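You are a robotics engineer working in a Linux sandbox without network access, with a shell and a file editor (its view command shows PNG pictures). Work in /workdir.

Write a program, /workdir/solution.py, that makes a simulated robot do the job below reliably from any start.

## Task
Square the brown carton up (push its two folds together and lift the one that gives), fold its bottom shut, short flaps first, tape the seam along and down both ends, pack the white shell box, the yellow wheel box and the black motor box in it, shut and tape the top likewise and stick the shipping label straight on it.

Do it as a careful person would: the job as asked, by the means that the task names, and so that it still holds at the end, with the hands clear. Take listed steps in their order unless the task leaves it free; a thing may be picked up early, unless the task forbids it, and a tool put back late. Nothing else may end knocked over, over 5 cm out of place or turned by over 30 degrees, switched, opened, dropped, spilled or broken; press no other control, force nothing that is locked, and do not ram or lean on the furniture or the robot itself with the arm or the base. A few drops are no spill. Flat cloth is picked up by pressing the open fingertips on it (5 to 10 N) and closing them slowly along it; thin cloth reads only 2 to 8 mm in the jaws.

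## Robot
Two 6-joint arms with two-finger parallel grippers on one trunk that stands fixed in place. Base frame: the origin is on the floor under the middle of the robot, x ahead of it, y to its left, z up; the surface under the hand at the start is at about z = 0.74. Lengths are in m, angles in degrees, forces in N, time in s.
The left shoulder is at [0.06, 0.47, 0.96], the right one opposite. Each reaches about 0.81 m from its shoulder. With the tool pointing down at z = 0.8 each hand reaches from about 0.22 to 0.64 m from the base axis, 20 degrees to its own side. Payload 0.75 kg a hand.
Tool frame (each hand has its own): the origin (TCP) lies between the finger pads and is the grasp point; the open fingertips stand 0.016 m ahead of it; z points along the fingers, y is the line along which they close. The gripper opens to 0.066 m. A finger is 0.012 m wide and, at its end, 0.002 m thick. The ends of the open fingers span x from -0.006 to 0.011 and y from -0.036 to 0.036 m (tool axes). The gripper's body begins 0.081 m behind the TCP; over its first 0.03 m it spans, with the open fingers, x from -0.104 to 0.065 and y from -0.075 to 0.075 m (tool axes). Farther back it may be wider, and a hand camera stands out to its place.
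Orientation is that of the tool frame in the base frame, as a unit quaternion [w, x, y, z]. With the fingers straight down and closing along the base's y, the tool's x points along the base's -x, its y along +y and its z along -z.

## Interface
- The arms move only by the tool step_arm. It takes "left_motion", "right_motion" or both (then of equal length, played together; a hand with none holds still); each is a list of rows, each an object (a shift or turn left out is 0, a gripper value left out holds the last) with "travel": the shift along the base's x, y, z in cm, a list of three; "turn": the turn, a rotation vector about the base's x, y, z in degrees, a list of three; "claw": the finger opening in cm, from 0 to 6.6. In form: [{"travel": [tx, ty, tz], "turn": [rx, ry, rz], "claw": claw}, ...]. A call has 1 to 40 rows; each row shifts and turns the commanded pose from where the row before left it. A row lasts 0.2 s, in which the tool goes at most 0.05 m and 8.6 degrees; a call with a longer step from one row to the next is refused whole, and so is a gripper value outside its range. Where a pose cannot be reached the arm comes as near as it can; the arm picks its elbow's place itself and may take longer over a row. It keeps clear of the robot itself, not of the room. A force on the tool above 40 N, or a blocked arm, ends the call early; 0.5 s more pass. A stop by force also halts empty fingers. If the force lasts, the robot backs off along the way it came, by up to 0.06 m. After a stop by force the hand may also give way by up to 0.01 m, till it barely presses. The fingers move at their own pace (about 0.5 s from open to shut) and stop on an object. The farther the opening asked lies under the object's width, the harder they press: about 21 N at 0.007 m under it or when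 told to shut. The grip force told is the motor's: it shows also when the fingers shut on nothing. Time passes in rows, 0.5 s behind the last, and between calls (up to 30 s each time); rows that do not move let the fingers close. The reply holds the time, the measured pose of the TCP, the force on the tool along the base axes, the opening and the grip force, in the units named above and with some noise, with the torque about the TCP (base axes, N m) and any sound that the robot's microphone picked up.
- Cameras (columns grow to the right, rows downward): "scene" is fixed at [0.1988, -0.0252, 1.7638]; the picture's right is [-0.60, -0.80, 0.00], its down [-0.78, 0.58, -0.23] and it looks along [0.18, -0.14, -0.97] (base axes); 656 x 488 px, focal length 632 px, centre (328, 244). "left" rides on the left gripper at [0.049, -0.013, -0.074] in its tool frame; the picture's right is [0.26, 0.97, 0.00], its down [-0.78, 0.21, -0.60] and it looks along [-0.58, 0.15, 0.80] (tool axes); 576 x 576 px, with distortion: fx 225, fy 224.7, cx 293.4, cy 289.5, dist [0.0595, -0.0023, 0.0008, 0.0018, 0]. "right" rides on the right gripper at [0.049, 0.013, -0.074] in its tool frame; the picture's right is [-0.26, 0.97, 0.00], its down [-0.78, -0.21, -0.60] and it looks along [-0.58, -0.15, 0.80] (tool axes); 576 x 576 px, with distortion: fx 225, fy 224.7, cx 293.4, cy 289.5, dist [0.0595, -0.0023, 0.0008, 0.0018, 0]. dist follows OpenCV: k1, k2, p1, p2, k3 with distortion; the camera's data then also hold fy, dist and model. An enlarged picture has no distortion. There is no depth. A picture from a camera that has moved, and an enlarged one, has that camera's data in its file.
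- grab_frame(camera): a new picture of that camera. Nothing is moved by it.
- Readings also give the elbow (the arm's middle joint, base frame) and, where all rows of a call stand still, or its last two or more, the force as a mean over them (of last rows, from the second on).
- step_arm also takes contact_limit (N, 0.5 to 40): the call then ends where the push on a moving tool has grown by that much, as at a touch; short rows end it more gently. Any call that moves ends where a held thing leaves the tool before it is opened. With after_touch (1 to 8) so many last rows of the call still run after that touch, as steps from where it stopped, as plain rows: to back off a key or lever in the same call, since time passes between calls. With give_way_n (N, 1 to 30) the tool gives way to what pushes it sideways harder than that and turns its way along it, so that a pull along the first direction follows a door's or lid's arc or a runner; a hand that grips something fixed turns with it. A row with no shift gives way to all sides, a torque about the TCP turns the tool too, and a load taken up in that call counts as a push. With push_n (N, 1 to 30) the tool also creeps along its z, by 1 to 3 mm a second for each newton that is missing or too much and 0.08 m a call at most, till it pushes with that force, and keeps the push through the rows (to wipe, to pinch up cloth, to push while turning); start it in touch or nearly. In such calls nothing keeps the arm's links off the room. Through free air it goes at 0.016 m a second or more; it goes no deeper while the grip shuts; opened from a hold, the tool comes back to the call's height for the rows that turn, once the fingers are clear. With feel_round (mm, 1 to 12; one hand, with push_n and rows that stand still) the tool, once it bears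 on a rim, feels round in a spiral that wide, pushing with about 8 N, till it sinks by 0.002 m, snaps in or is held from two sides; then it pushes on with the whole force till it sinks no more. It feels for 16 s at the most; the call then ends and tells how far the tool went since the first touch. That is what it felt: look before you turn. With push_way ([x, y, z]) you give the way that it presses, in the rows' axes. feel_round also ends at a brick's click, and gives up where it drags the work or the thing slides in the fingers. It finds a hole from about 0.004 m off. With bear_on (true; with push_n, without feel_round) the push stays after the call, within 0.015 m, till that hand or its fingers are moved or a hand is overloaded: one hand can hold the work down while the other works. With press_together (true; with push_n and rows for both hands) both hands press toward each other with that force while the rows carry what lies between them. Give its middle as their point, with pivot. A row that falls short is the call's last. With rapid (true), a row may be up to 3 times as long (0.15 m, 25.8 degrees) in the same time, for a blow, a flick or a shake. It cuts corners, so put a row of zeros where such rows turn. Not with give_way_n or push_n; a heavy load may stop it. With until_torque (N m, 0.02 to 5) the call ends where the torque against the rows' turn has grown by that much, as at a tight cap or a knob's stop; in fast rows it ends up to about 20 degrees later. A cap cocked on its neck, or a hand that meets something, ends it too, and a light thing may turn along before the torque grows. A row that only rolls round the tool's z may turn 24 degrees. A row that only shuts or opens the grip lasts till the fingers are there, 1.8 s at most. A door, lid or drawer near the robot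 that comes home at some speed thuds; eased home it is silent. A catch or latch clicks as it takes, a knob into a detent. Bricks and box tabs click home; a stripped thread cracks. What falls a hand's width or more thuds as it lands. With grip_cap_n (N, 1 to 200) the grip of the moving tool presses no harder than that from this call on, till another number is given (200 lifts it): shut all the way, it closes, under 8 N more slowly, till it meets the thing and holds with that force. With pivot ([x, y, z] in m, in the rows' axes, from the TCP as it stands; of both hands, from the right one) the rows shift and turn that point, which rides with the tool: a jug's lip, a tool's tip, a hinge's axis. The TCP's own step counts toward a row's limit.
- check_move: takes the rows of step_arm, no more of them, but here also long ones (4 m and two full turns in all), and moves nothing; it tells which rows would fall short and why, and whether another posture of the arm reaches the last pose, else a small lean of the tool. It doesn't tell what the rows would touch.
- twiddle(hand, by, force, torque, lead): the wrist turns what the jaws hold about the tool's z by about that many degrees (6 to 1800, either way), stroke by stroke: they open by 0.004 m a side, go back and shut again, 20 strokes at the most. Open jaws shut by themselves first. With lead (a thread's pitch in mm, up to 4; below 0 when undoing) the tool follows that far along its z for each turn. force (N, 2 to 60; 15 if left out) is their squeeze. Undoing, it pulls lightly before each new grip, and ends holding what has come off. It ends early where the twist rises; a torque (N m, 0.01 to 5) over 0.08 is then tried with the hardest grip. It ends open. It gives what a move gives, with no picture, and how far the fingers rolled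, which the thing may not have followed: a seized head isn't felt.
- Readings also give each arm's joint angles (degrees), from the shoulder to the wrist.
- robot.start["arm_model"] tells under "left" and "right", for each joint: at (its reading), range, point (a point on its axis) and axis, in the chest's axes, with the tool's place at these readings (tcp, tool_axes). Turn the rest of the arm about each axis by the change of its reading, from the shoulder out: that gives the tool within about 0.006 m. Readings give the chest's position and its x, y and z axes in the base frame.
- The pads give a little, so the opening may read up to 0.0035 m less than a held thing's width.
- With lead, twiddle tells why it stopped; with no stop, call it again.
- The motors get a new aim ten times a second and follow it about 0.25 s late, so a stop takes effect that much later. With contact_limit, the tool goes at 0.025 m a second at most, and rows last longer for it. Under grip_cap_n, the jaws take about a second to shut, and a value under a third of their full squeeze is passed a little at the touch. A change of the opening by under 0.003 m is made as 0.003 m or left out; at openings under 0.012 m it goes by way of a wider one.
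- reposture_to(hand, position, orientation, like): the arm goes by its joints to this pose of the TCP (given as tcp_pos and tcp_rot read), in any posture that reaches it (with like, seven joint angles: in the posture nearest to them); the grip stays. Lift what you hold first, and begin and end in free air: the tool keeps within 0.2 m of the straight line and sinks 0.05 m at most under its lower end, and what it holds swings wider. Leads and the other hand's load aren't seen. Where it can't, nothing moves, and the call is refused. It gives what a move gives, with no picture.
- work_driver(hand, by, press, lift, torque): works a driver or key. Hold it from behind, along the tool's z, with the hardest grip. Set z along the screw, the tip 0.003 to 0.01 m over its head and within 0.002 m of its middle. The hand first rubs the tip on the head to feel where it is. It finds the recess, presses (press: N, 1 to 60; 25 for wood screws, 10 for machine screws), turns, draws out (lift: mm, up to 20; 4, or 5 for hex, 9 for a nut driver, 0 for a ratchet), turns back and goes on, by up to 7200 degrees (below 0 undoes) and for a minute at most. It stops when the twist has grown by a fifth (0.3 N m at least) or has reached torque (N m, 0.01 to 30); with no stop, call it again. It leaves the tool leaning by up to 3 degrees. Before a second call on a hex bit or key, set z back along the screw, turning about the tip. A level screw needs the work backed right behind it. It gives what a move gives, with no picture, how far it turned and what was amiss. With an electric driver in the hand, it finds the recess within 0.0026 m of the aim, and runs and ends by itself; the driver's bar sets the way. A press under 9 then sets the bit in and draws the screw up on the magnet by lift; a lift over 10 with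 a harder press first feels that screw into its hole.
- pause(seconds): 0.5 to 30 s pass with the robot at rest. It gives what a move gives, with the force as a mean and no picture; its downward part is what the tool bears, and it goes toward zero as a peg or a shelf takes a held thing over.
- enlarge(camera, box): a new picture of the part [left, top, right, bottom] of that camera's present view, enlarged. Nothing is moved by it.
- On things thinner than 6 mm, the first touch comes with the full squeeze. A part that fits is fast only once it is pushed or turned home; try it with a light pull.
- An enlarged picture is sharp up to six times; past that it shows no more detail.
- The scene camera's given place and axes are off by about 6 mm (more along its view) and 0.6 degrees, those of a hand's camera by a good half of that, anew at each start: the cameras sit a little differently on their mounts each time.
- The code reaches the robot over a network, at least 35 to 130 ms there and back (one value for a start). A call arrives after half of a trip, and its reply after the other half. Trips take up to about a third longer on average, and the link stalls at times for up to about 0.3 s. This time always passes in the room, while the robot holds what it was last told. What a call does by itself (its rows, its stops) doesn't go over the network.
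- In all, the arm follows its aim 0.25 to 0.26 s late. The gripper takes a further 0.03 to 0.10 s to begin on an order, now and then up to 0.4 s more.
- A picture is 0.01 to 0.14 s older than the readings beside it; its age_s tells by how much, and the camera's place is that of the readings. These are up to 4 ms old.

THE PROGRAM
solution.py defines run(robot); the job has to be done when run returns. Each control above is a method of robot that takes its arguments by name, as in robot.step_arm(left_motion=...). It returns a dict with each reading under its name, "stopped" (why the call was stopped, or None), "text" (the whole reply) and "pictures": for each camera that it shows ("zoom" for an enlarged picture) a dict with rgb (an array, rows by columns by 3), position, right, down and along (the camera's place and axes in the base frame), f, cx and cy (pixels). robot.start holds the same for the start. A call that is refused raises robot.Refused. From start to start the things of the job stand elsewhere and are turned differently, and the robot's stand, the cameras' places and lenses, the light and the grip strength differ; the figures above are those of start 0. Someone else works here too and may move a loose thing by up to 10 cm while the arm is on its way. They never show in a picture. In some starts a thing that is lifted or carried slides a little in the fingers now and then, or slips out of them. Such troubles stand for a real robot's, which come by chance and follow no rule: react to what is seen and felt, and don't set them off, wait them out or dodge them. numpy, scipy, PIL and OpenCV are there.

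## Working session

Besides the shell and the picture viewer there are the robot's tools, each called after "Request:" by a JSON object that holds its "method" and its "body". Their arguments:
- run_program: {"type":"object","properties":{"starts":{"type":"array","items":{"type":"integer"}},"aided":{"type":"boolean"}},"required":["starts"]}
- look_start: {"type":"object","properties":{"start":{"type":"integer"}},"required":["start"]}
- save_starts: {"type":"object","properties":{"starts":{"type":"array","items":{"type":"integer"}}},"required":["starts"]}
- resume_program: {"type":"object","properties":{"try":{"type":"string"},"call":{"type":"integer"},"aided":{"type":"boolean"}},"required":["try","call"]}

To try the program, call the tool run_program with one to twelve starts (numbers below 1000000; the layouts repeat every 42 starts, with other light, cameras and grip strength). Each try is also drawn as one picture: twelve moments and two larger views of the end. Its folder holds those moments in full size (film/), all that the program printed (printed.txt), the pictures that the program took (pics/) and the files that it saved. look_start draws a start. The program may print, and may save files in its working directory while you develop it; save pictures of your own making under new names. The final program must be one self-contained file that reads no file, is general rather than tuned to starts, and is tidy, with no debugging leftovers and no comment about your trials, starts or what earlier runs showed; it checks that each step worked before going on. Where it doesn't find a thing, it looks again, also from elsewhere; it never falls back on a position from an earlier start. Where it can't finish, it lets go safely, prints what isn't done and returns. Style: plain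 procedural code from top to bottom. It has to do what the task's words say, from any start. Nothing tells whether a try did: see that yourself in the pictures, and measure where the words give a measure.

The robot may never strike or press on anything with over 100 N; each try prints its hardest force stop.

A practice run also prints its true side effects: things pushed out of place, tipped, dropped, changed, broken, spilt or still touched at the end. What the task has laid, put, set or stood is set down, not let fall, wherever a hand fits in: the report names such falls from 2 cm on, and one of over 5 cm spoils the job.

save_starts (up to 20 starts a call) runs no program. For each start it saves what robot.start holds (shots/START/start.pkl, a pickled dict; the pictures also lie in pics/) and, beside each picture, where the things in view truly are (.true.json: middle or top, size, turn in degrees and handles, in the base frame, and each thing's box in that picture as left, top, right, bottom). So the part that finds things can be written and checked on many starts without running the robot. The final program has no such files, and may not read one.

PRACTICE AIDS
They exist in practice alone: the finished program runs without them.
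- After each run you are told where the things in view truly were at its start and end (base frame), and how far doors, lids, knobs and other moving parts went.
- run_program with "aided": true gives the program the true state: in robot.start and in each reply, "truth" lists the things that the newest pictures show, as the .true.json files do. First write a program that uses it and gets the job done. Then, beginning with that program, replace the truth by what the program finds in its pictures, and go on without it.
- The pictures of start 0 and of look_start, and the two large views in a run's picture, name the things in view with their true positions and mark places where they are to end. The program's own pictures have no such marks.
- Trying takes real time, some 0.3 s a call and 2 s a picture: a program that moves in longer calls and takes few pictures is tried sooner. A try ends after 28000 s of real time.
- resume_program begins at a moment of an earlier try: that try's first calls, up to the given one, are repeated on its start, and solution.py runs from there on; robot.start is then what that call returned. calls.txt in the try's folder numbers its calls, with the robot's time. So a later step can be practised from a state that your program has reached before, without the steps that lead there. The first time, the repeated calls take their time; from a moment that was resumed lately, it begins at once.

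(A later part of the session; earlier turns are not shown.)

Request:
{"method": "resume_program", "body": {"try": "122_start32", "call": 264, "aided": true}}

```text
start 32: the program ran to its end; ended at 469 s after 25 calls; force stops 0; side effects: parcel front bottom is still touched; parcel gun is still touched; sold shell is still touched; sold wheels is still touched; sold motor is still touched; picture: runs/125_start32/film.png
truly, at the start (base frame, m): brown carton middle [0.424, -0.041, 0.742], turned -67.0 degrees; white shell box middle [0.557, 0.174, 0.774], turned 21.0 degrees; brown carton inside top [0.383, -0.058, 0.818], turned -67.0 degrees; yellow wheel box middle [0.348, 0.156, 0.755], turned 122.0 degrees; black motor box middle [0.368, 0.301, 0.758], turned -63.0 degrees; shipping label middle [0.509, 0.303, 0.815], turned -84.0 degrees; brown carton left bottom flap middle [0.332, -0.041, 0.748], turned to 0.0 degrees (shut 90.0, open 0.0); brown carton front bottom flap middle [0.342, -0.075, 0.742], turned to 0.0 degrees (shut 90.0, open 0.0); brown carton left wall middle [0.41, -0.008, 0.748], turned to 2.0 degrees (shut 90.0, open 0.0); brown carton back bottom flap middle [0.4, -0.213, 0.751], turned to 0.0 degrees (shut 90.0, open 0.0); brown carton back wall middle [0.482, -0.179, 0.751], turned to 178.0 degrees (shut 90.0, open 0.0); brown carton left top flap middle [0.488, 0.025, 0.748], turned to 0.0 degrees (shut 90.0, open 0.0); brown carton front top flap middle [0.506, -0.006, 0.742], turned to 0.0 degrees (shut 90.0, open 0.0); brown carton back top flap middle [0.564, -0.145, 0.751], turned to 0.0 degrees (shut 90.0, open 0.0); label feeder middle [0.547, 0.307, 0.777], turned -84.0 degrees; red tape gun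 middle [0.489, -0.399, 0.769], turned 7.0 degrees
truly, at the end (base frame, m): brown carton middle [0.416, -0.079, 0.866], turned 142.0 degrees; brown carton inside top [0.369, -0.139, 0.911], turned 142.0 degrees; shipping label middle [0.509, 0.303, 0.815], turned -84.0 degrees; brown carton front bottom flap middle [0.392, -0.109, 0.917], turned to 90.3 degrees (shut 90.0, open 0.0); brown carton right bottom flap middle [0.314, -0.094, 0.913], turned to 90.0 degrees (shut 90.0, open 0.0); red tape gun middle [0.173, 0.008, 0.977], turned -39.0 degrees; brown carton back bottom flap middle [0.35, -0.173, 0.917], turned to 90.1 degrees (shut 90.0, open 0.0); brown carton right wall middle [0.283, -0.072, 0.866], turned to 92.4 degrees (shut 90.0, open 0.0); brown carton left bottom flap middle [0.428, -0.188, 0.913], turned to 90.0 degrees (shut 90.0, open 0.0); brown carton front top flap middle [0.416, -0.079, 0.778], turned to 0.2 degrees (shut 90.0, open 0.0); brown carton back wall middle [0.326, -0.203, 0.866], turned to 87.6 degrees (shut 90.0, open 0.0); brown carton left wall middle [0.459, -0.21, 0.866], turned to 92.4 degrees (shut 90.0, open 0.0); brown carton right top flap middle [0.283, -0.072, 0.781], turned to 0.0 degrees (shut 90.0, open 0.0); label feeder middle [0.547, 0.307, 0.777], turned -84.0 degrees
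truly, parts that move: brown carton left bottom flap turns from 90 (shut) to 0 (open) degrees: 0 at the start, 0 to 90 on the way, 90 at the end; brown carton front bottom flap turns from 90 (shut) to 0 (open) degrees: 0 at the start, 0 to 90.3 on the way, 90.3 at the end; brown carton left wall turns from 90 (shut) to 0 (open) degrees: 2 at the start, 2 to 92.4 on the way, 92.4 at the end; brown carton back bottom flap turns from 90 (shut) to 0 (open) degrees: 0 at the start, 0 to 90.3 on the way, 90.1 at the end; brown carton back wall turns from 90 (shut) to 0 (open) degrees: 178 at the start, 87.6 to 178 on the way, 87.6 at the end; brown carton left top flap turns from 90 (shut) to 0 (open) degrees: 0 at the start, 0 to 0 on the way, 0 at the end; brown carton front top flap turns from 90 (shut) to 0 (open) degrees: 0 at the start, 0 to 0.2 on the way, 0.2 at the end; brown carton back top flap turns from 90 (shut) to 0 (open) degrees: 0 at the start, 0 to 0 on the way, 0 at the end
restored 124 call 264
0.15 1 -0.02 RIP 1[-145 0 -17]-0.1 3[-145 1 -16]-0.1 5[-147 -1 -17]-0.1 7[-146 2 -17]+1.0 seen[-152 3 -28] T[-161 -5 -35] rot[22 -2 -48]
0.15 1 -0.043 --- 1[-147 2 -40]+1.0 seen[-147 2 -41] T[-154 -7 -44] rot[22 -3 -49]
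0.14 1 -0.012 --- 1[-138 0 -10]+1.0 seen[-140 -2 -12] T[-146 -9 -16] rot[18 -4 -57]
0.14 1 -0.04 --- 1[-135 2 -38]+1.0 seen[-133 4 -36] T[-140 -4 -40] rot[25 -2 -49]
0.15 0 -0.012 --- 1[-119 -1 -13]+1.0 seen[-145 -1 -11] T[-152 -10 -16] rot[22 -1 -50]
0.135 1 -0.04 --- 1[-131 -1 -38]+1.0 seen[-131 -1 -38] T[-138 -10 -42] rot[25 -2 -48]
## END call 289
```

```bash
cd /workdir; cat runs/125_start32/log.txt | cut -c1-220
```

```text
restored 124 call 264
0.15 1 -0.02 RIP 1[-145 0 -17]-0.1 3[-145 1 -16]-0.1 5[-147 -1 -17]-0.1 7[-146 2 -17]+1.0 seen[-152 3 -28] T[-161 -5 -35] rot[22 -2 -48]
0.15 1 -0.043 --- 1[-147 2 -40]+1.0 seen[-147 2 -41] T[-154 -7 -44] rot[22 -3 -49]
0.14 1 -0.012 --- 1[-138 0 -10]+1.0 seen[-140 -2 -12] T[-146 -9 -16] rot[18 -4 -57]
0.14 1 -0.04 --- 1[-135 2 -38]+1.0 seen[-133 4 -36] T[-140 -4 -40] rot[25 -2 -49]
0.15 0 -0.012 --- 1[-119 -1 -13]+1.0 seen[-145 -1 -11] T[-152 -10 -16] rot[22 -1 -50]
0.135 1 -0.04 --- 1[-131 -1 -38]+1.0 seen[-131 -1 -38] T[-138 -10 -42] rot[25 -2 -48]
## END call 289
```

```bash
cd /workdir && wc -l dev/*.py && cat dev/b.sh && cat dev/x.py && cat dev/core.py
```

```text
    89 dev/boxes.py
   142 dev/cal.py
    22 dev/calt.py
    96 dev/close.py
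   335 dev/core.py
   189 dev/dbg.py
    16 dev/drv.py
    71 dev/dry.py
    54 dev/fake.py
   151 dev/find.py
   143 dev/fit.py
   156 dev/flat.py
    35 dev/flip.py
    56 dev/geo.py
    21 dev/gundbg.py
    23 dev/ident.py
     9 dev/ik.py
   232 dev/job.py
    58 dev/kin.py
    43 dev/label.py
    21 dev/logs.py
    38 dev/look.py
    16 dev/looks.py
    54 dev/pack.py
    95 dev/plan.py
    12 dev/pt.py
    11 dev/ra.py
     9 dev/rc.py
    11 dev/rd.py
    69 dev/shapes.py
    15 dev/sheet.py
   106 dev/spy.py
    81 dev/stubs.py
     4 dev/t.py
   197 dev/tape.py
    30 dev/tools.py
    23 dev/x.py
    19 dev/x_close.py
    41 dev/x_tape.py
  2793 total
#!/bin/bash
cd /workdir; bash dev/mk.sh core kin plan close cal look fit boxes flat shapes find tape flip pack label job dbg spy x
TAIL=70; RESUME=264
def seat():
    see_gun(); d=rotvec(S["gun"][1]@G0[1].T)@G0[1]; t=truth_roller(False)[0]; seen=roller_place(*S["frame"])
    return "seen%s T%s rot%s"%(ints(seen,1e3),ints(t,1e3),ints(d,10))
def state(): return "%s%+.1f"%(ints(roller_place(*S["frame"]),1e3),1e3*pried())
def body():
    global G0
    S["step"]="x"; rim,seam=S["frame"]; G0=S["gun"]; pitch=-68
    roll(rim, seam, (-0.11, 0.014, -10, 0, -10), (-0.12, 0.012, -14, 0, -8), speed=0.03)
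    roll(rim, seam, (-0.126, 0.008, -25, 0, -3), *[(-0.133, -0.004, turn) for turn in np.linspace(-35, pitch, 4)])
    steer(rim,seam,-0.004)
    for k,(far,speed,back) in enumerate(((0.15,0.25,1),(0.15,0.25,1),(0.14,0.25,1),(0.14,0.25,1),(0.15,0.25,0),(0.135,0.25,1))):
        height=(-0.04,-0.012)[k%2==0] if k else -0.02
        if k==1: height=-0.043
        if k>1: height=(-0.012,-0.04)[k%2]
        out=[]
        roll(rim, seam, (-far, height, pitch))
        for push in range(1,12,2):
            heard=roll(rim, seam, (-0.126, height, pitch, push, -0.15 * push), *back*[(-far, height, pitch)], speed=speed)
            out.append("%d%s"%(push,state()))
            if not back: roll(rim, seam, (-far, height, pitch))
            if heard or pried()>0.0008: break
        print(far,back,height,"RIP" if heard else "---"," ".join(out),seat())
import itertools
import math
import re
import numpy as np
import cv2
from scipy import fft
from scipy.spatial.transform import Rotation

HANDS = ("left", "right")
UP = np.array([0.0, 0.0, 1.0])
S = {}  # the robot, its last readings and the poses that it was last told


class Trouble(Exception):
    """A step of the job can't be done."""


def need(result, why):
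    if not result:
        raise Trouble(why)
    return result


def unit(v):
    v = np.asarray(v, float)
    return v / np.linalg.norm(v)


def rot(axis, degrees):
    return Rotation.from_rotvec(unit(axis) * math.radians(degrees)).as_matrix()


def rotvec(R):
    return np.degrees(Rotation.from_matrix(R).as_rotvec())


def from_rotvec(v):
    return Rotation.from_rotvec(np.radians(v)).as_matrix()


def tool_axes(z, y):
    """Tool orientation with the fingers along z, closing along y as nearly as may be."""
    z = unit(z)
    y = unit(np.asarray(y, float) - z * np.dot(y, z))
    return np.column_stack([np.cross(y, z), y, z])


def heading(degrees):
    return np.array([math.cos(math.radians(degrees)), math.sin(math.radians(degrees)), 0.0])


def bearing(v):
    return math.degrees(math.atan2(v[1], v[0]))


def slant(toward, tilt, roll=0.0):
    """Tool orientation that points down, tilted toward a bearing; unrolled, the fingers close level."""
    return rot(UP, toward) @ rot([0, 1, 0], 180 - tilt) @ rot(UP, roll)


DOWN = tool_axes([0, 0, -1], [0, 1, 0])


def note(reply):
    if "left_tcp_pos" in reply:
        S["last"] = reply
    S["heard"].update(re.findall(r"\w+", "".join(re.findall(r"heard:.*", reply.get("text", "")))))
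    if "truth" in reply:
        S["truth"] = reply["truth"]
    return reply


def read_pose(hand):
    w, x, y, z = S["last"][hand + "_tcp_rot"]
    return np.array(S["last"][hand + "_tcp_pos"]), Rotation.from_quat([x, y, z, w]).as_matrix()


def pose(hand):
    """The true pose of a tool: the reading, corrected for the errors of the joints' zeros."""
    (p, R), (q, Q) = arm_pose(hand, joints(hand)), arm_pose(hand, joints(hand) + S["errors"][hand][6:])
    position, axes = read_pose(hand)
    return q + Q @ R.T @ (position - p), Q @ R.T @ axes


def force(hand):
    return np.array(S["last"][hand + "_ft_force"])


def opening(hand):
    return S["last"][hand + "_opening"]


def joints(hand):
    return np.delete(S["last"][hand + "_joint angles"], 2)


def begin(robot):
    S.clear()
    S["robot"], S["heard"] = robot, set()
    note(robot.start)
    S["errors"] = {"left": np.zeros(12), "right": np.zeros(12), "scene": np.zeros(6)}
    S["aim"] = {h: pose(h) for h in HANDS}
    S["told"] = {h: read_pose(h) for h in HANDS}
    S["rub"] = {h: np.zeros(6) for h in HANDS}
    S["trim"] = {h: np.zeros(3) for h in HANDS}
    S["bent"] = {h: None for h in HANDS}
    S["gripping"] = {h: False for h in HANDS}


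def between(start, end, share):
    return start[0] + (end[0] - start[0]) * share, from_rotvec(rotvec(end[1] @ start[1].T) * share) @ start[1]


def flipped(hand):
    """Whether the wrist is bent upward."""
    return joints(hand)[4] < 0


def command_for(hand, p, R, flip=None):
    """The pose to ask for, so that the arm gets to the wanted one in spite of its friction and sag."""
    p = within_reach(hand, p + S["trim"][hand], R, 0.598)
    q = solve_arm(hand, p, R, flipped(hand) if flip is None else flip)
    if q is None:
        return p, R
    if S["bent"][hand] is not None:
        step = (q - S["bent"][hand] + 180) % 360 - 180
        S["rub"][hand] = np.clip(S["rub"][hand] + step / 0.1, -1, 1)
    S["bent"][hand] = q
    upper, fore = math.cos(math.radians(90 - UPPER_BEND - q[1])), math.cos(math.radians(90 - q[1] - q[2]))
    ahead = R[:, 2] @ heading(q[0] if hand == "right" else -q[0])
    sag = np.array([0, 1.2 * upper + 0.85 * fore + 0.2 * ahead, 0.35 * fore, 0, 0.1 * ahead, 0])
    return arm_pose(hand, q - S["errors"][hand][6:] + FRICTION * S["rub"][hand] - sag)


def follow(ways, speed=0.16, spin=36.0, claw=None, **options):
    """Leads the hands through lists of poses (with an opening, if it is to change); tells why it ended early."""
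    hands = list(ways)
    told = {h: [S["told"][h]] for h in hands}
    widths = {h: {0: claw[h]} if h in (claw or {}) else {} for h in hands}
    at, arrivals = {h: S["aim"][h] for h in hands}, [0]
    for places in zip(*ways.values()):
        ends = {h: (np.asarray(place[0], float), place[1]) for h, place in zip(hands, places)}
        for h, place in zip(hands, places):
            widths[h].update({arrivals[-1]: place[2]} if len(place) > 2 else {})
        n = max(steps(at[h], ends[h], 0.2 * speed, 0.2 * spin) for h in hands)
        for i in range(1, n + 1):
            goal = {h: command_for(h, *between(at[h], ends[h], i / n)) for h in hands}
            parts = max(steps(told[h][-1], goal[h], 0.049, 8.5) for h in hands)
            for h in hands:
                told[h] += [between(told[h][-1], goal[h], j / parts) for j in range(1, parts + 1)]
        at = ends
        arrivals.append(len(told[hands[0]]) - 1)
    rows = {h: [{"travel": [float(v) for v in (q - p) * 100], "turn": [float(v) for v in rotvec(Q @ R.T)]}
                for (p, R), (q, Q) in zip(told[h], told[h][1:])] for h in hands}
    for h in hands:
        for k, width in widths[h].items():
            rows[h][k]["claw"] = float(width) * 100
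            S["gripping"][h] = False
    for first in range(0, arrivals[-1], 40):
        reply = note(S["robot"].step_arm(**{h + "_motion": rows[h][first:first + 40] for h in hands}, **options))
        if reply["stopped"] or "out of reach" in reply["text"]:
            recover(hands)
            brushed = re.search(r"row (\d+) .(\w+) hand.*left the tool", reply["text"])
            if brushed and not S["gripping"][brushed[2]]:  # a flap that passes between open fingers counts as held and lost
                left = max(1, sum(arrival >= first + int(brushed[1]) for arrival in arrivals[1:]))
                return follow({h: ways[h][-left:] for h in hands}, speed, spin, **options)
            untrim(*hands)
            return reply["stopped"] or "out of reach"
    for h in hands:
        S["aim"][h], S["told"][h] = at[h], told[h][-1]
    return None


def steps(start, end, length, angle):
    return max(1, math.ceil(np.linalg.norm(end[0] - start[0]) / length - 1e-6),
               math.ceil(np.linalg.norm(rotvec(end[1] @ start[1].T)) / angle - 1e-6))


def go(hand, p=None, R=None, claw=None, **options):
    p = S["aim"][hand][0] if p is None else p
    R = S["aim"][hand][1] if R is None else R
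    return follow({hand: [(p, R)]}, claw=None if claw is None else {hand: claw}, **options)


def shift(hand, by, **options):
    return go(hand, S["aim"][hand][0] + np.asarray(by, float), **options)


def grip(hand, width, **options):
    S["gripping"][hand] = width == 0
    note(S["robot"].step_arm(**{hand + "_motion": [{"claw": width * 100}, {}, {}, {}]}, **options))
    return opening(hand)


def raw_view(camera, box=None):
    """A new picture, or an enlarged part of one, with the camera's place as it is told."""
    if box is None:
        pic = note(S["robot"].grab_frame(camera=camera))["pictures"][camera]
    else:
        pic = note(S["robot"].enlarge(camera=camera, box=[int(v) for v in box]))["pictures"]["zoom"]
    pic = {key: np.array(value) if isinstance(value, list) else value for key, value in pic.items()}
    return {"camera": camera, "pic": pic, "joints": None if camera == "scene" else joints(camera)}


def corrected(view):
    position, turn = camera_error(view, S["errors"])
    return {**view["pic"], "position": position, **{k: turn @ view["pic"][k] for k in ("right", "down", "along")}}


def picture(camera, box=None):
    return corrected(raw_view(camera, box))


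def project(pic, points):
    d = np.asarray(points, float) - pic["position"]
    depth = np.maximum(d @ pic["along"], 1e-3)
    x, y = d @ pic["right"] / depth, d @ pic["down"] / depth
    if "dist" in pic:
        k1, k2, p1, p2, k3 = pic["dist"]
        r2 = np.minimum(x * x + y * y, 8.0)
        s = 1 + r2 * (k1 + r2 * (k2 + r2 * k3))
        x, y = (x * s + 2 * p1 * x * y + p2 * (r2 + 2 * x * x), y * s + p1 * (r2 + 2 * y * y) + 2 * p2 * x * y)
    return np.stack([pic["cx"] + pic["f"] * x, pic["cy"] + pic.get("fy", pic["f"]) * y], -1)


def rays(pic, pixels):
    pixels = np.asarray(pixels, float)
    u = (pixels[..., 0] - pic["cx"]) / pic["f"]
    v = (pixels[..., 1] - pic["cy"]) / pic.get("fy", pic["f"])
    x, y = u, v
    if "dist" in pic:
        k1, k2, p1, p2, k3 = pic["dist"]
        for _ in range(12):
            r2 = x * x + y * y
            s = 1 + r2 * (k1 + r2 * (k2 + r2 * k3))
            x, y = ((u - 2 * p1 * x * y - p2 * (r2 + 2 * x * x)) / s, (v - p1 * (r2 + 2 * y * y) - 2 * p2 * x * y) / s)
    return x[..., None] * pic["right"] + y[..., None] * pic["down"] + pic["along"]


def on_level(pic, pixels, z):
    d = rays(pic, pixels)
    return pic["position"] + d * ((z - pic["position"][2]) / d[..., 2])[..., None]


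def miss(hand):
    """How far the hand stands from where it is wanted."""
    return pose(hand)[0] - S["aim"][hand][0]


def settle(*hands, tolerance=0.0015, tries=2):
    """In free air: trims the commands till the hands really stand where they are wanted."""
    for _ in range(tries):
        off = [h for h in hands if np.linalg.norm(miss(h)) > tolerance]
        for h in off:
            S["trim"][h] = np.clip(S["trim"][h] - 0.9 * miss(h), -0.025, 0.025)
        if not off or follow({h: [S["aim"][h]] for h in off}):
            return


def reach(hand, p, R=None, **options):
    stopped = go(hand, p, R, **options)
    if not stopped:
        settle(hand)
    return stopped


def claws(**widths):
    rows = {h + "_motion": [{"claw": w * 100}, {}, {}] for h, w in widths.items()}
    note(S["robot"].step_arm(**rows))


def swing_way(hand, start, end, parts=8):
    """A straight way between two poses on which the wrist turns the way round that its joints allow."""
    q0, q1 = [solve_arm(hand, within_reach(hand, p, R, 0.6), R) for p, R in (start, end)]
    way = [(start[0] + (end[0] - start[0]) * s, arm_pose(hand, q0 + (q1 - q0) * s)[1]) for s in np.arange(1, parts) / parts]
    return [(within_reach(hand, p, R), R) for p, R in way] + [end]


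def swing(goals, **options):
    """Takes the hands through free air to these poses."""
    claw = {h: goal[2] for h, goal in goals.items() if len(goal) > 2}
    stopped = follow({h: swing_way(h, S["aim"][h], goal[:2]) for h, goal in goals.items()}, claw=claw, **options)
    if not stopped:
        settle(*goals)
    return stopped


def lead(ways, gain=0.8, **options):
    """Like follow, against a load: after each pose the commands are trimmed by what the hands fell short."""
    for places in zip(*ways.values()):
        stopped = follow({h: [place] for h, place in zip(ways, places)}, **options)
        if stopped:
            return stopped
        for h in ways:
            S["trim"][h] = np.clip(S["trim"][h] - gain * miss(h), -0.035, 0.035)
    return None


def untrim(*hands):
    for h in hands:
        S["trim"][h] = np.zeros(3)


def send(hand, told, flip):
    """Has an arm go by its joints to a commanded pose."""
    x, y, z, w = Rotation.from_matrix(told[1]).as_quat()
    like = solve_arm(hand, *told, flip)
    note(S["robot"].reposture_to(hand=hand, position=[float(v) for v in told[0]], orientation=[float(v) for v in (w, x, y, z)],
                                 like=[float(v) for v in np.insert(joints(hand) if like is None else like, 2, 0.0)]))
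    S["told"][hand] = told


def recover(moving):
    """A stop sets both hands' commands to where the hands happen to be; this makes them known again.

    A hand that was moving stays where it is, and one that held the work takes up its push again.
    """
    for hand in sorted(HANDS, key=lambda hand: hand in moving):
        if hand in moving:
            S["aim"][hand] = p, R = pose(hand)
            S["told"][hand] = command_for(hand, p - S["trim"][hand], R)
        try:
            send(hand, S["told"][hand], flipped(hand))
        except S["robot"].Refused:
            S["told"][hand] = read_pose(hand)


def reposture(hand, p, R):
    untrim(hand)
    send(hand, command_for(hand, p, R, False), False)
    S["aim"][hand] = p, R


def pause(seconds):
    note(S["robot"].pause(seconds=seconds))
```

```bash
cd /workdir && cat dev/tape.py dev/job.py
```

```text
ROLLER = np.array([0.2354, -0.033, 0.0])  # from the handle's middle, in the gun's axes: along, left and up as it lies
GRIP_YIELD = 9.0  # degrees by which the gun is levered in the jaws per N m
GUN_WEIGHT = 4.5 * UP, np.array([0.115, 0.015, 0.0])


def gun_hold(handle, along):
    """Where the right hand grips the lying gun, turned a little where its wrist would be at its end."""
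    p = level(handle + 0.048 * along, TABLE + 0.023)
    toward = max(bearing(along), bearing(p - SHOULDER["right"]) + 11.5)
    return p, slant(toward + 180, 0)


def gun_arc(p, R, angles):
    """Poses in which the handle is raised while the head stays on the table."""
    return [(p + 0.195 * (sin(angle) * UP + (1 - cos(angle)) * R[:, 0]), R) for angle in angles]


def gun_turning(p, R):
    return level(p + 0.06 * R[:, 0], 1.08)


def take_gun(handle, along):
    """Lifts the gun with a light grip, so that it swings down in the jaws till its butt bears on the hand."""
    p, R = gun_hold(handle, along)
    reach("right", p + 0.05 * UP, R)
    go("right", p, speed=0.08)
    if abs(grip("right", 0.0, grip_cap_n=12) - 0.0235) > 0.005:
        grip("right", 0.05, grip_cap_n=200)
        shift("right", 0.1 * UP)
        return False
    way = gun_arc(p, R, (15, 30, 42, 50, 60))
    follow({"right": way + [lifted(way[-1], 0.04 * UP)]}, speed=0.08)
    if grip("right", 0.0, grip_cap_n=200) < 0.018:
        return False
    go("right", gun_turning(p, R))
    swing({"right": (gun_turning(p, R), rot(UP, 180) @ R)})
    S["gun"] = np.array([-0.012, 0, -0.03]), rot([0, 1, 0], -46) @ rot([1, 0, 0], 180)
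    if see_gun():
        return True
    return_gun(handle, along)
    return False


def return_gun(handle, along):
    p, R = gun_hold(handle, along)
    way = gun_arc(p + 0.002 * UP, R, (60, 50, 42, 30, 15, 0))
    untrim("right")
    swing({"right": (gun_turning(p, R), rot(UP, 180) @ R)})
    swing({"right": (gun_turning(p, R), R)})
    follow({"right": [lifted(way[0], 0.04 * UP), way[0], way[1]]}, speed=0.1)
    grip("right", 0.0, grip_cap_n=12)
    follow({"right": way[2:]}, speed=0.06)
    grip("right", 0.045, grip_cap_n=200)
    shift("right", 0.1 * UP)


def roller_place(rim, seam):
    """Where the gun's roller is: along the seam, beside it and above it."""
    p, R = pose("right")
    handle, axes = S["gun"]
    return (p + R @ (handle + axes @ ROLLER) - rim) @ np.column_stack([seam, across(seam), UP])


def rolling(rim, seam, x, height, pitch, onward=0, upward=0, aside=0):
    """The pose to aim at, so that the roller stands at a place and pushes along the seam and upward."""
    handle, axes = S["gun"]
    side, roller = across(seam), handle + axes @ ROLLER
    head = -sin(pitch) * seam - cos(pitch) * UP
    R, push = np.column_stack([head, np.cross(head, side), -side]) @ axes.T, onward * seam + upward * UP
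    roller = R.T @ rot(side, -GRIP_YIELD * np.cross(R @ roller, push) @ side) @ R @ roller
    return exerting("right", rim + x * seam + aside * side + height * UP - R @ roller, R,
                    (GUN_WEIGHT[0], handle + axes @ GUN_WEIGHT[1]), (push, roller))


def holding_down(rim, seam, push, lift=0.0):
    """The left hand with its shut fingers on the carton, beside the gun's track."""
    tip = rim - 0.025 * seam + 0.057 * across(seam) + (0.002 + lift) * UP
    return (*pushing("left", tip, slant(bearing(seam) - 60, 56), -push * UP), 0.004)


def roll(rim, seam, *stages, speed=0.06):
    """Leads the roller through these stages; tells whether tape was heard, as it is at a strip's start and after every 2 cm."""
    S["heard"].discard("rip")
    follow({"right": [rolling(rim, seam, *stage) for stage in stages]}, speed=speed)
    gl("%.0f,%.0f" % (1000 * stages[-1][0], 1000 * stages[-1][1]) + ",%.0f" % max(np.abs(stages[-1][3:5] or [0])))
    return "rip" in S["heard"]


def pried():
    """How far the gun has levered the jaws apart."""
    return opening("right") - S["snug"]


def steer(rim, seam, height=None):
    """Checks the gun and the strip, and trims the roller onto the seam and to a height."""
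    need(pried() > -0.004, "the gun has slipped")
    need(pried() < 0.0015 and see_gun(), "the gun has turned in the jaws")
    need("snap" not in S["heard"], "the strip has torn")
    _, y, z = roller_place(rim, seam)
    S["trim"]["right"] = S["trim"]["right"] - 0.7 * y * across(seam) - (0 if height is None else 0.8 * (z - height)) * UP


def flattest(rim, seam, x, pitches):
    """The first of these pitches at which the hand has reach and room."""
    places = [rolling(rim, seam, x, -0.05, pitch) for pitch in pitches]
    return next((pitch for pitch, (p, R) in zip(pitches, places) if ease("right", p, R) > 0.25
                 and room((p, R, S["snug"]), others("gun", "roll")) > 0.012), pitches[-1])


def tape_far_end(rim, seam):
    """Presses the tape on low and high on the wall; the roller slides down as it presses, which levers the gun least."""
    swing({"right": rolling(rim, seam, 0.17, 0.0, 20, aside=-0.05)})
    see_gun()
    untrim("right")
    pitch = flattest(rim, seam, 0.14, range(50, 33, -4))
    print(pitch)
    roll(rim, seam, (0.145, -0.045, pitch))
    steer(rim, seam, -0.045)
    roll(rim, seam, (0.137, -0.045, pitch))
    for height in (-0.045, -0.01):
        steer(rim, seam, height if height < -0.04 else None)
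        roll(rim, seam, (0.131, height, pitch))
        for push in range(2, 10):
            if roll(rim, seam, (0.125, height - 0.0015 * push, pitch, -push, -0.25 * push), speed=0.03) or pried() > 0.0007:
                break
        roll(rim, seam, (0.13, height, pitch))
    untrim("right")
    roll(rim, seam, (0.128, 0.018, pitch - 4))


def tape_top(rim, seam):
    """Rolls along the seam; the left hand makes way and holds the carton beside the track."""
    for x in (0.087, 0.075):
        untrim("right")
        roll(rim, seam, (0.112, 0.026, 30), (x + 0.012, 0.024, 16), (x + 0.008, 0.02, 2))
        steer(rim, seam, 0.019)
        roll(rim, seam, (x + 0.005, 0.014, -2, 0, -7), (x, 0.014, -5, 0, -11))
        if roller_place(rim, seam)[0] < 0.116:
            break
    S["trim"]["right"][2] = 0
    for x in (0.066, 0.045):
        steer(rim, seam)
        roll(rim, seam, (x, 0.014, -8, 0, -12))
    untrim("left")
    follow({"left": [lifted(S["aim"]["left"], 0.025 * UP), lifted(S["aim"]["left"], 0.04 * UP + 0.06 * across(seam))]})
    follow({"left": [holding_down(rim, seam, 0, 0.03), holding_down(rim, seam, 0, 0.01), holding_down(rim, seam, 11)]}, speed=0.08)
    for x in (0.005, -0.04, -0.08):
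        steer(rim, seam)
        roll(rim, seam, (x, 0.014, -8, 0, -11))
    follow({"left": [holding_down(rim, seam, 17)]})
    steer(rim, seam)
    roll(rim, seam, (-0.11, 0.014, -10, 0, -10), (-0.12, 0.012, -14, 0, -8), speed=0.03)


def tape_near_end(rim, seam):
    """Slides down the wall and presses ever harder, till the jaws begin to give and the tape is heard to run."""
    pitch = flattest(rim, seam, -0.13, range(-78, -55, 2))
    print(pitch)
    roll(rim, seam, (-0.126, 0.008, -25, 0, -3), *[(-0.13, -0.004, turn) for turn in np.linspace(-35, pitch, 4)])
    for _ in range(2):
        steer(rim, seam, -0.004)
        roll(rim, seam, (-0.128, -0.004, pitch))
    push, silent, loose = 4, 6, pried()
    for height in np.arange(-0.008, -0.052, -0.0035):
        need(pried() < 0.002, "the gun has turned in the jaws")
        need(height < -0.04 or "snap" not in S["heard"], "the strip has torn")
        silent = 0 if roll(rim, seam, (-0.125, height, pitch, push, -0.25 * push, 0.0007 * push), speed=0.03) else silent + 1
        push += push < 12 and pried() < (0.0007 if silent > 6 else loose + 0.00015)
    mark("down")
    untrim("right")
    roll(rim, seam, (-0.14, -0.05, pitch + 7), (-0.15, -0.045, -50), (-0.165, -0.04, -35), (-0.18, -0.03, -20))
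    see_gun()


def lay_tape(rim, seam):
    """Lays a strip up the far wall, along the seam and down the near wall; tells whether it ran through in one piece.

    The tape takes at about 5 N, bridges up to 5 cm and is cut where the gun is drawn farther away.
    """
    S["heard"].clear()
    S["snug"], whole = opening("right"), True
    try:
        for part in (tape_far_end, tape_top, tape_near_end):
            part(rim, seam)
    except Trouble as why:
        print(f"Taping broken off: {why}.")
        whole = False
    x, _, height = roller_place(rim, seam)
    x += 0.015 * np.sign(x) * (abs(x) > 0.105)
    pitch = np.clip(200 * x, -20, 20)
    untrim("right")
    roll(rim, seam, (x, height, pitch), (x, 0.07, pitch), (0.55 * x, 0.1, 0, 0, 0, -0.12))
    untrim("left")
    shift("left", 0.06 * UP)
    return whole


def get_bearings():
    pics = calibrate()
    rest(*HANDS)
    for hand in HANDS:
        reposture(hand, *REST[hand])
    pics += [sight(camera) for camera in ("scene", *HANDS)]
    S["things"] = {}
    for name in HEIGHTS:
        search(name, pics)
    flat = carton_from([0.39, -0.2, TABLE + BOARD, -85, 2, *OPEN], True, OPEN)
    for turn in (0, 40, -40):
        if find_carton([flat], pics, (0.2, 0.24)):
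            return
        pics += look_over(flat["middle"], turn)
    raise Trouble("the carton can't be found")


def move_box(name, goals, height, **options):
    for _ in range(3):
        plan = take_box(name, goals, **options)
        if plan and put_box(name, *plan, height):
            box = S["things"][name]
            S["things"][name] = solid(box["centre"], rot(UP, bearing(box["axes"][:, 0])), box["size"])
            return find(name, [sight(plan[0])])
        search(name)
    raise Trouble(f"the {name} box can't be moved")


def parking(name):
    size = BOX_SIZES[name]
    centre = [*PARKING[name], PLATFORM["centre"][2] + (PLATFORM["size"][2] + size[2]) / 2]
    return [solid(centre, rot(UP, yaw), size) for yaw in (90, -90)]


def clear_table():
    waiting = list(BOX_SIZES)
    while waiting:
        name = need(next((name for name in waiting if plan_move(name, parking(name))), None), "no box can be reached")
        move_box(name, parking(name), 0.96)
        waiting.remove(name)


def sheared(carton, shear):
    """The lying carton with its lowest wall where it is, and the next one at this angle."""
    middle = carton["middle"] + 0.075 * (cos(shear) - cos(carton["shear"])) * carton["axes"][:, 0]
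    return {**carton, "middle": level(middle, TABLE + BOARD + 0.075 * sin(shear)), "shear": shear}


def place_flat():
    goal, yaw = place_for_squaring()
    enough = min(0.7, suits_squaring(goal, yaw) - 0.25)
    print("   goal", goal, yaw, suits_squaring(goal, yaw))
    for _ in range(4):
        middle, along = S["carton"]["middle"], S["carton"]["axes"][:, 0]
        if np.linalg.norm(middle - goal) < 0.03 and suits_squaring(middle, bearing(along)) > enough:
            return
        rest("left")
        drag_flat(middle, along, goal, yaw)
        see_carton(expected(middle=level(goal, middle[2]), axes=rot(UP, yaw - bearing(along)) @ S["carton"]["axes"]))


def square():
    carton = see_carton()
    for lowest in (2.7, 3.3, 2.1, 2.7, 3.3):
        if carton["shear"] < 10:
            place_flat()
            mark("placed")
        carton = S["carton"]
        square_up(carton["middle"], carton["axes"][:, 0], max(lowest, carton["shear"] - 1.5))
        carton = see_carton(*[sheared(carton, shear) for shear in (90, 70, 45, 2)])
        if carton["shear"] > 80:
            return
    raise Trouble("the carton doesn't stay square")


def stand(tall, side):
    carton = S["carton"]
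    along, _, front = carton["axes"].T
    edge = carton["middle"] + 0.075 * cos(carton["shear"]) * along + (0.075 * sin(carton["shear"]) + 0.0018) * UP + 0.0505 * front
    edge += 0.076 * (cos(carton["flaps"][2]) * front - sin(carton["flaps"][2]) * UP)
    rest("left")
    need(stand_up(edge, -front, tall, side), "the carton slipped")
    see_carton(expected(middle=level(SPOT, TABLE + tall - 0.1265), axes=rot(UP, SEAM), lying=False, shear=86))


def with_flaps(*angles):
    return [expected(flaps=np.array(flaps, float)) for flaps in angles]


def shut():
    """Folds the short flaps in and the long ones over them; tells whether the left hand now holds them all down."""
    loose = min(S["carton"]["flaps"][:2]) < 70
    if loose:
        crease_short_flaps(*standing())
        see_carton(expected(flaps=CREASED, shear=90))
        mark("creased")
        catch_short_flaps(*standing())
    for hand, states in (("right", ([88, 95, 56, 22], [85, 85, 25, 25])), ("left", ([90, 90, 24, 90],))):
        if loose:
            draw_out(hand, *standing())
            spot_carton(*with_flaps(*states), hands=[hand])
        fold_long_flap(hand, *standing())
    untrim("right")
    shift("right", 0.07 * UP - 0.04 * across(standing()[1]))
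    return spot_carton(*with_flaps(SHUT, [90, 90, 90, 45]), hands=["right"]) and min(S["carton"]["flaps"]) > 75


def gun_place():
    return S["things"]["gun"]["centre"], S["things"]["gun"]["axes"][:, 0]


def fetch_gun():
    for _ in range(3):
        handle, along = gun_place()
        p, R = gun_hold(handle, along)
        travel({"right": (p + 0.12 * UP, R, 0.05)}, 1.05)
        if not find("gun", [sight("right")]):
            break
        if "home" not in S or np.linalg.norm(gun_place()[0] - S["home"][0]) > 0.035:
            S["home"] = gun_place()
        if np.linalg.norm(gun_place()[0] - handle) < 0.03 and take_gun(*gun_place()):
            return True
    search("gun")
    return False


def tape():
    """Tapes the shut flaps and puts the gun back; tells whether the strip lies as it should."""
    if not fetch_gun():
        return False
    rim, seam = S["frame"] = standing()
    mark("gun")
    whole = lay_tape(rim, seam)
    print("   whole", whole)
    S["things"]["tape"] = solid(rim + 0.003 * UP, S["carton"]["axes"], (0.23, 0.04, 0.006))
    return_gun(*S["home"])
    find("gun", [sight("right")])
    pics = look_at_carton(S["carton"], 0)
    if not (whole and find_carton(with_flaps(SHUT), pics)):
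        return False
    rim, seam = standing()
    travel({hand: viewpoint(hand, rim + 0.11 * out, bearing(out), 0.24, 48) for hand, out in zip(HANDS, (-seam, seam))}, rim[2] + 0.12)
    return tape_seen(pics + [sight(hand) for hand in HANDS])


def seal():
    for _ in range(4):
        if shut():
            mark("shut")
            if tape():
                del S["things"]["tape"]
                return
        let_go()
        see_carton(*with_flaps(SHUT, CAUGHT, CREASED))
    raise Trouble("the carton doesn't stay shut")


def let_go():
    """Lifts both hands off the work."""
    untrim(*HANDS)
    follow({hand: [(within_reach(hand, p + 0.08 * UP, R), R)] for hand, (p, R) in S["aim"].items()}, speed=0.08)


def turn_over():
    goal = np.array([0.382, -0.118, TABLE + 0.0785])
    lay_over(*standing(), goal)
    see_carton(expected(middle=goal, axes=rot(UP, SEAM) @ rot([1, 0, 0], 90), flaps=OPEN, far=SHUT, lying=True))
    mark("laid")
    stand(0.177, 1)


def pack():
    spread_flaps(*standing())
    see_carton(expected(flaps=np.array([0, 0, -45, -45])))
    for name in ("black", "yellow", "white"):
        rim, seam = standing()
        move_box(name, berths(name, rim, seam), 1.0, hands=["right"], obstacles=boards(rim, seam, -max(S["carton"]["flaps"][2:])))
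        see_carton()
    raise_flaps(*standing())
    see_carton(expected(flaps=OPEN))


def fetch_label(middle):
    for _ in range(4):
        if not find("feeder", look(S["things"]["feeder"]["centre"], 0.22, 30, 1.0, left=180)):
            search("feeder")
            continue
        label = S["things"]["feeder"]
        R = pitched(25, label["axes"][:, 0])
        travel({"left": (label["centre"] - 0.07 * label["axes"][:, 0] + 0.012 * UP - R @ TIP, R, 0.03),
                "right": viewpoint("right", middle, -90, 0.24, 35)})
        if find("feeder", [sight("left")]) and np.linalg.norm(S["things"]["feeder"]["centre"] - label["centre"]) < 0.012:
            return take_label(label)
    raise Trouble("the label can't be taken")


def label_seen(middle):
    return any(find("label", look(middle, 0.22, 30, 0.95, left=side, right=-side)) for side in (110, 60))


def stick_label():
    for _ in range(3):
        rim, seam = standing()
        middle = rim + 0.044 * across(seam) + 0.0035 * UP
        fetch_label(middle)
        lay_label(middle, seam, 0)
        S["things"]["label"] = solid(middle, S["carton"]["axes"], LABEL)
        if label_seen(middle):
            rest("left")
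            press_label(level(S["things"]["label"]["centre"], middle[2]), seam)
            return need(label_seen(middle), "the label has come off")
        see_carton()
    raise Trouble("the label doesn't stay on the carton")


def body():
    steps = [get_bearings, clear_table, square, lambda: stand(0.253, -1), seal, turn_over, pack, seal, stick_label]
    names = "bearings clear square stand seal turn pack seal2 label".split()
    try:
        for name, step in list(zip(names, steps))[names.index(globals().get("FIRST", "bearings")):]:
            S["step"] = name
            step()
            mark(name)
            if name == globals().get("LAST"):
                return
        rest(*HANDS)
        sight("scene")
    except (Trouble, S["robot"].Refused) as why:
        print("TROUBLE in", S["step"], why)
        sight("scene")
```

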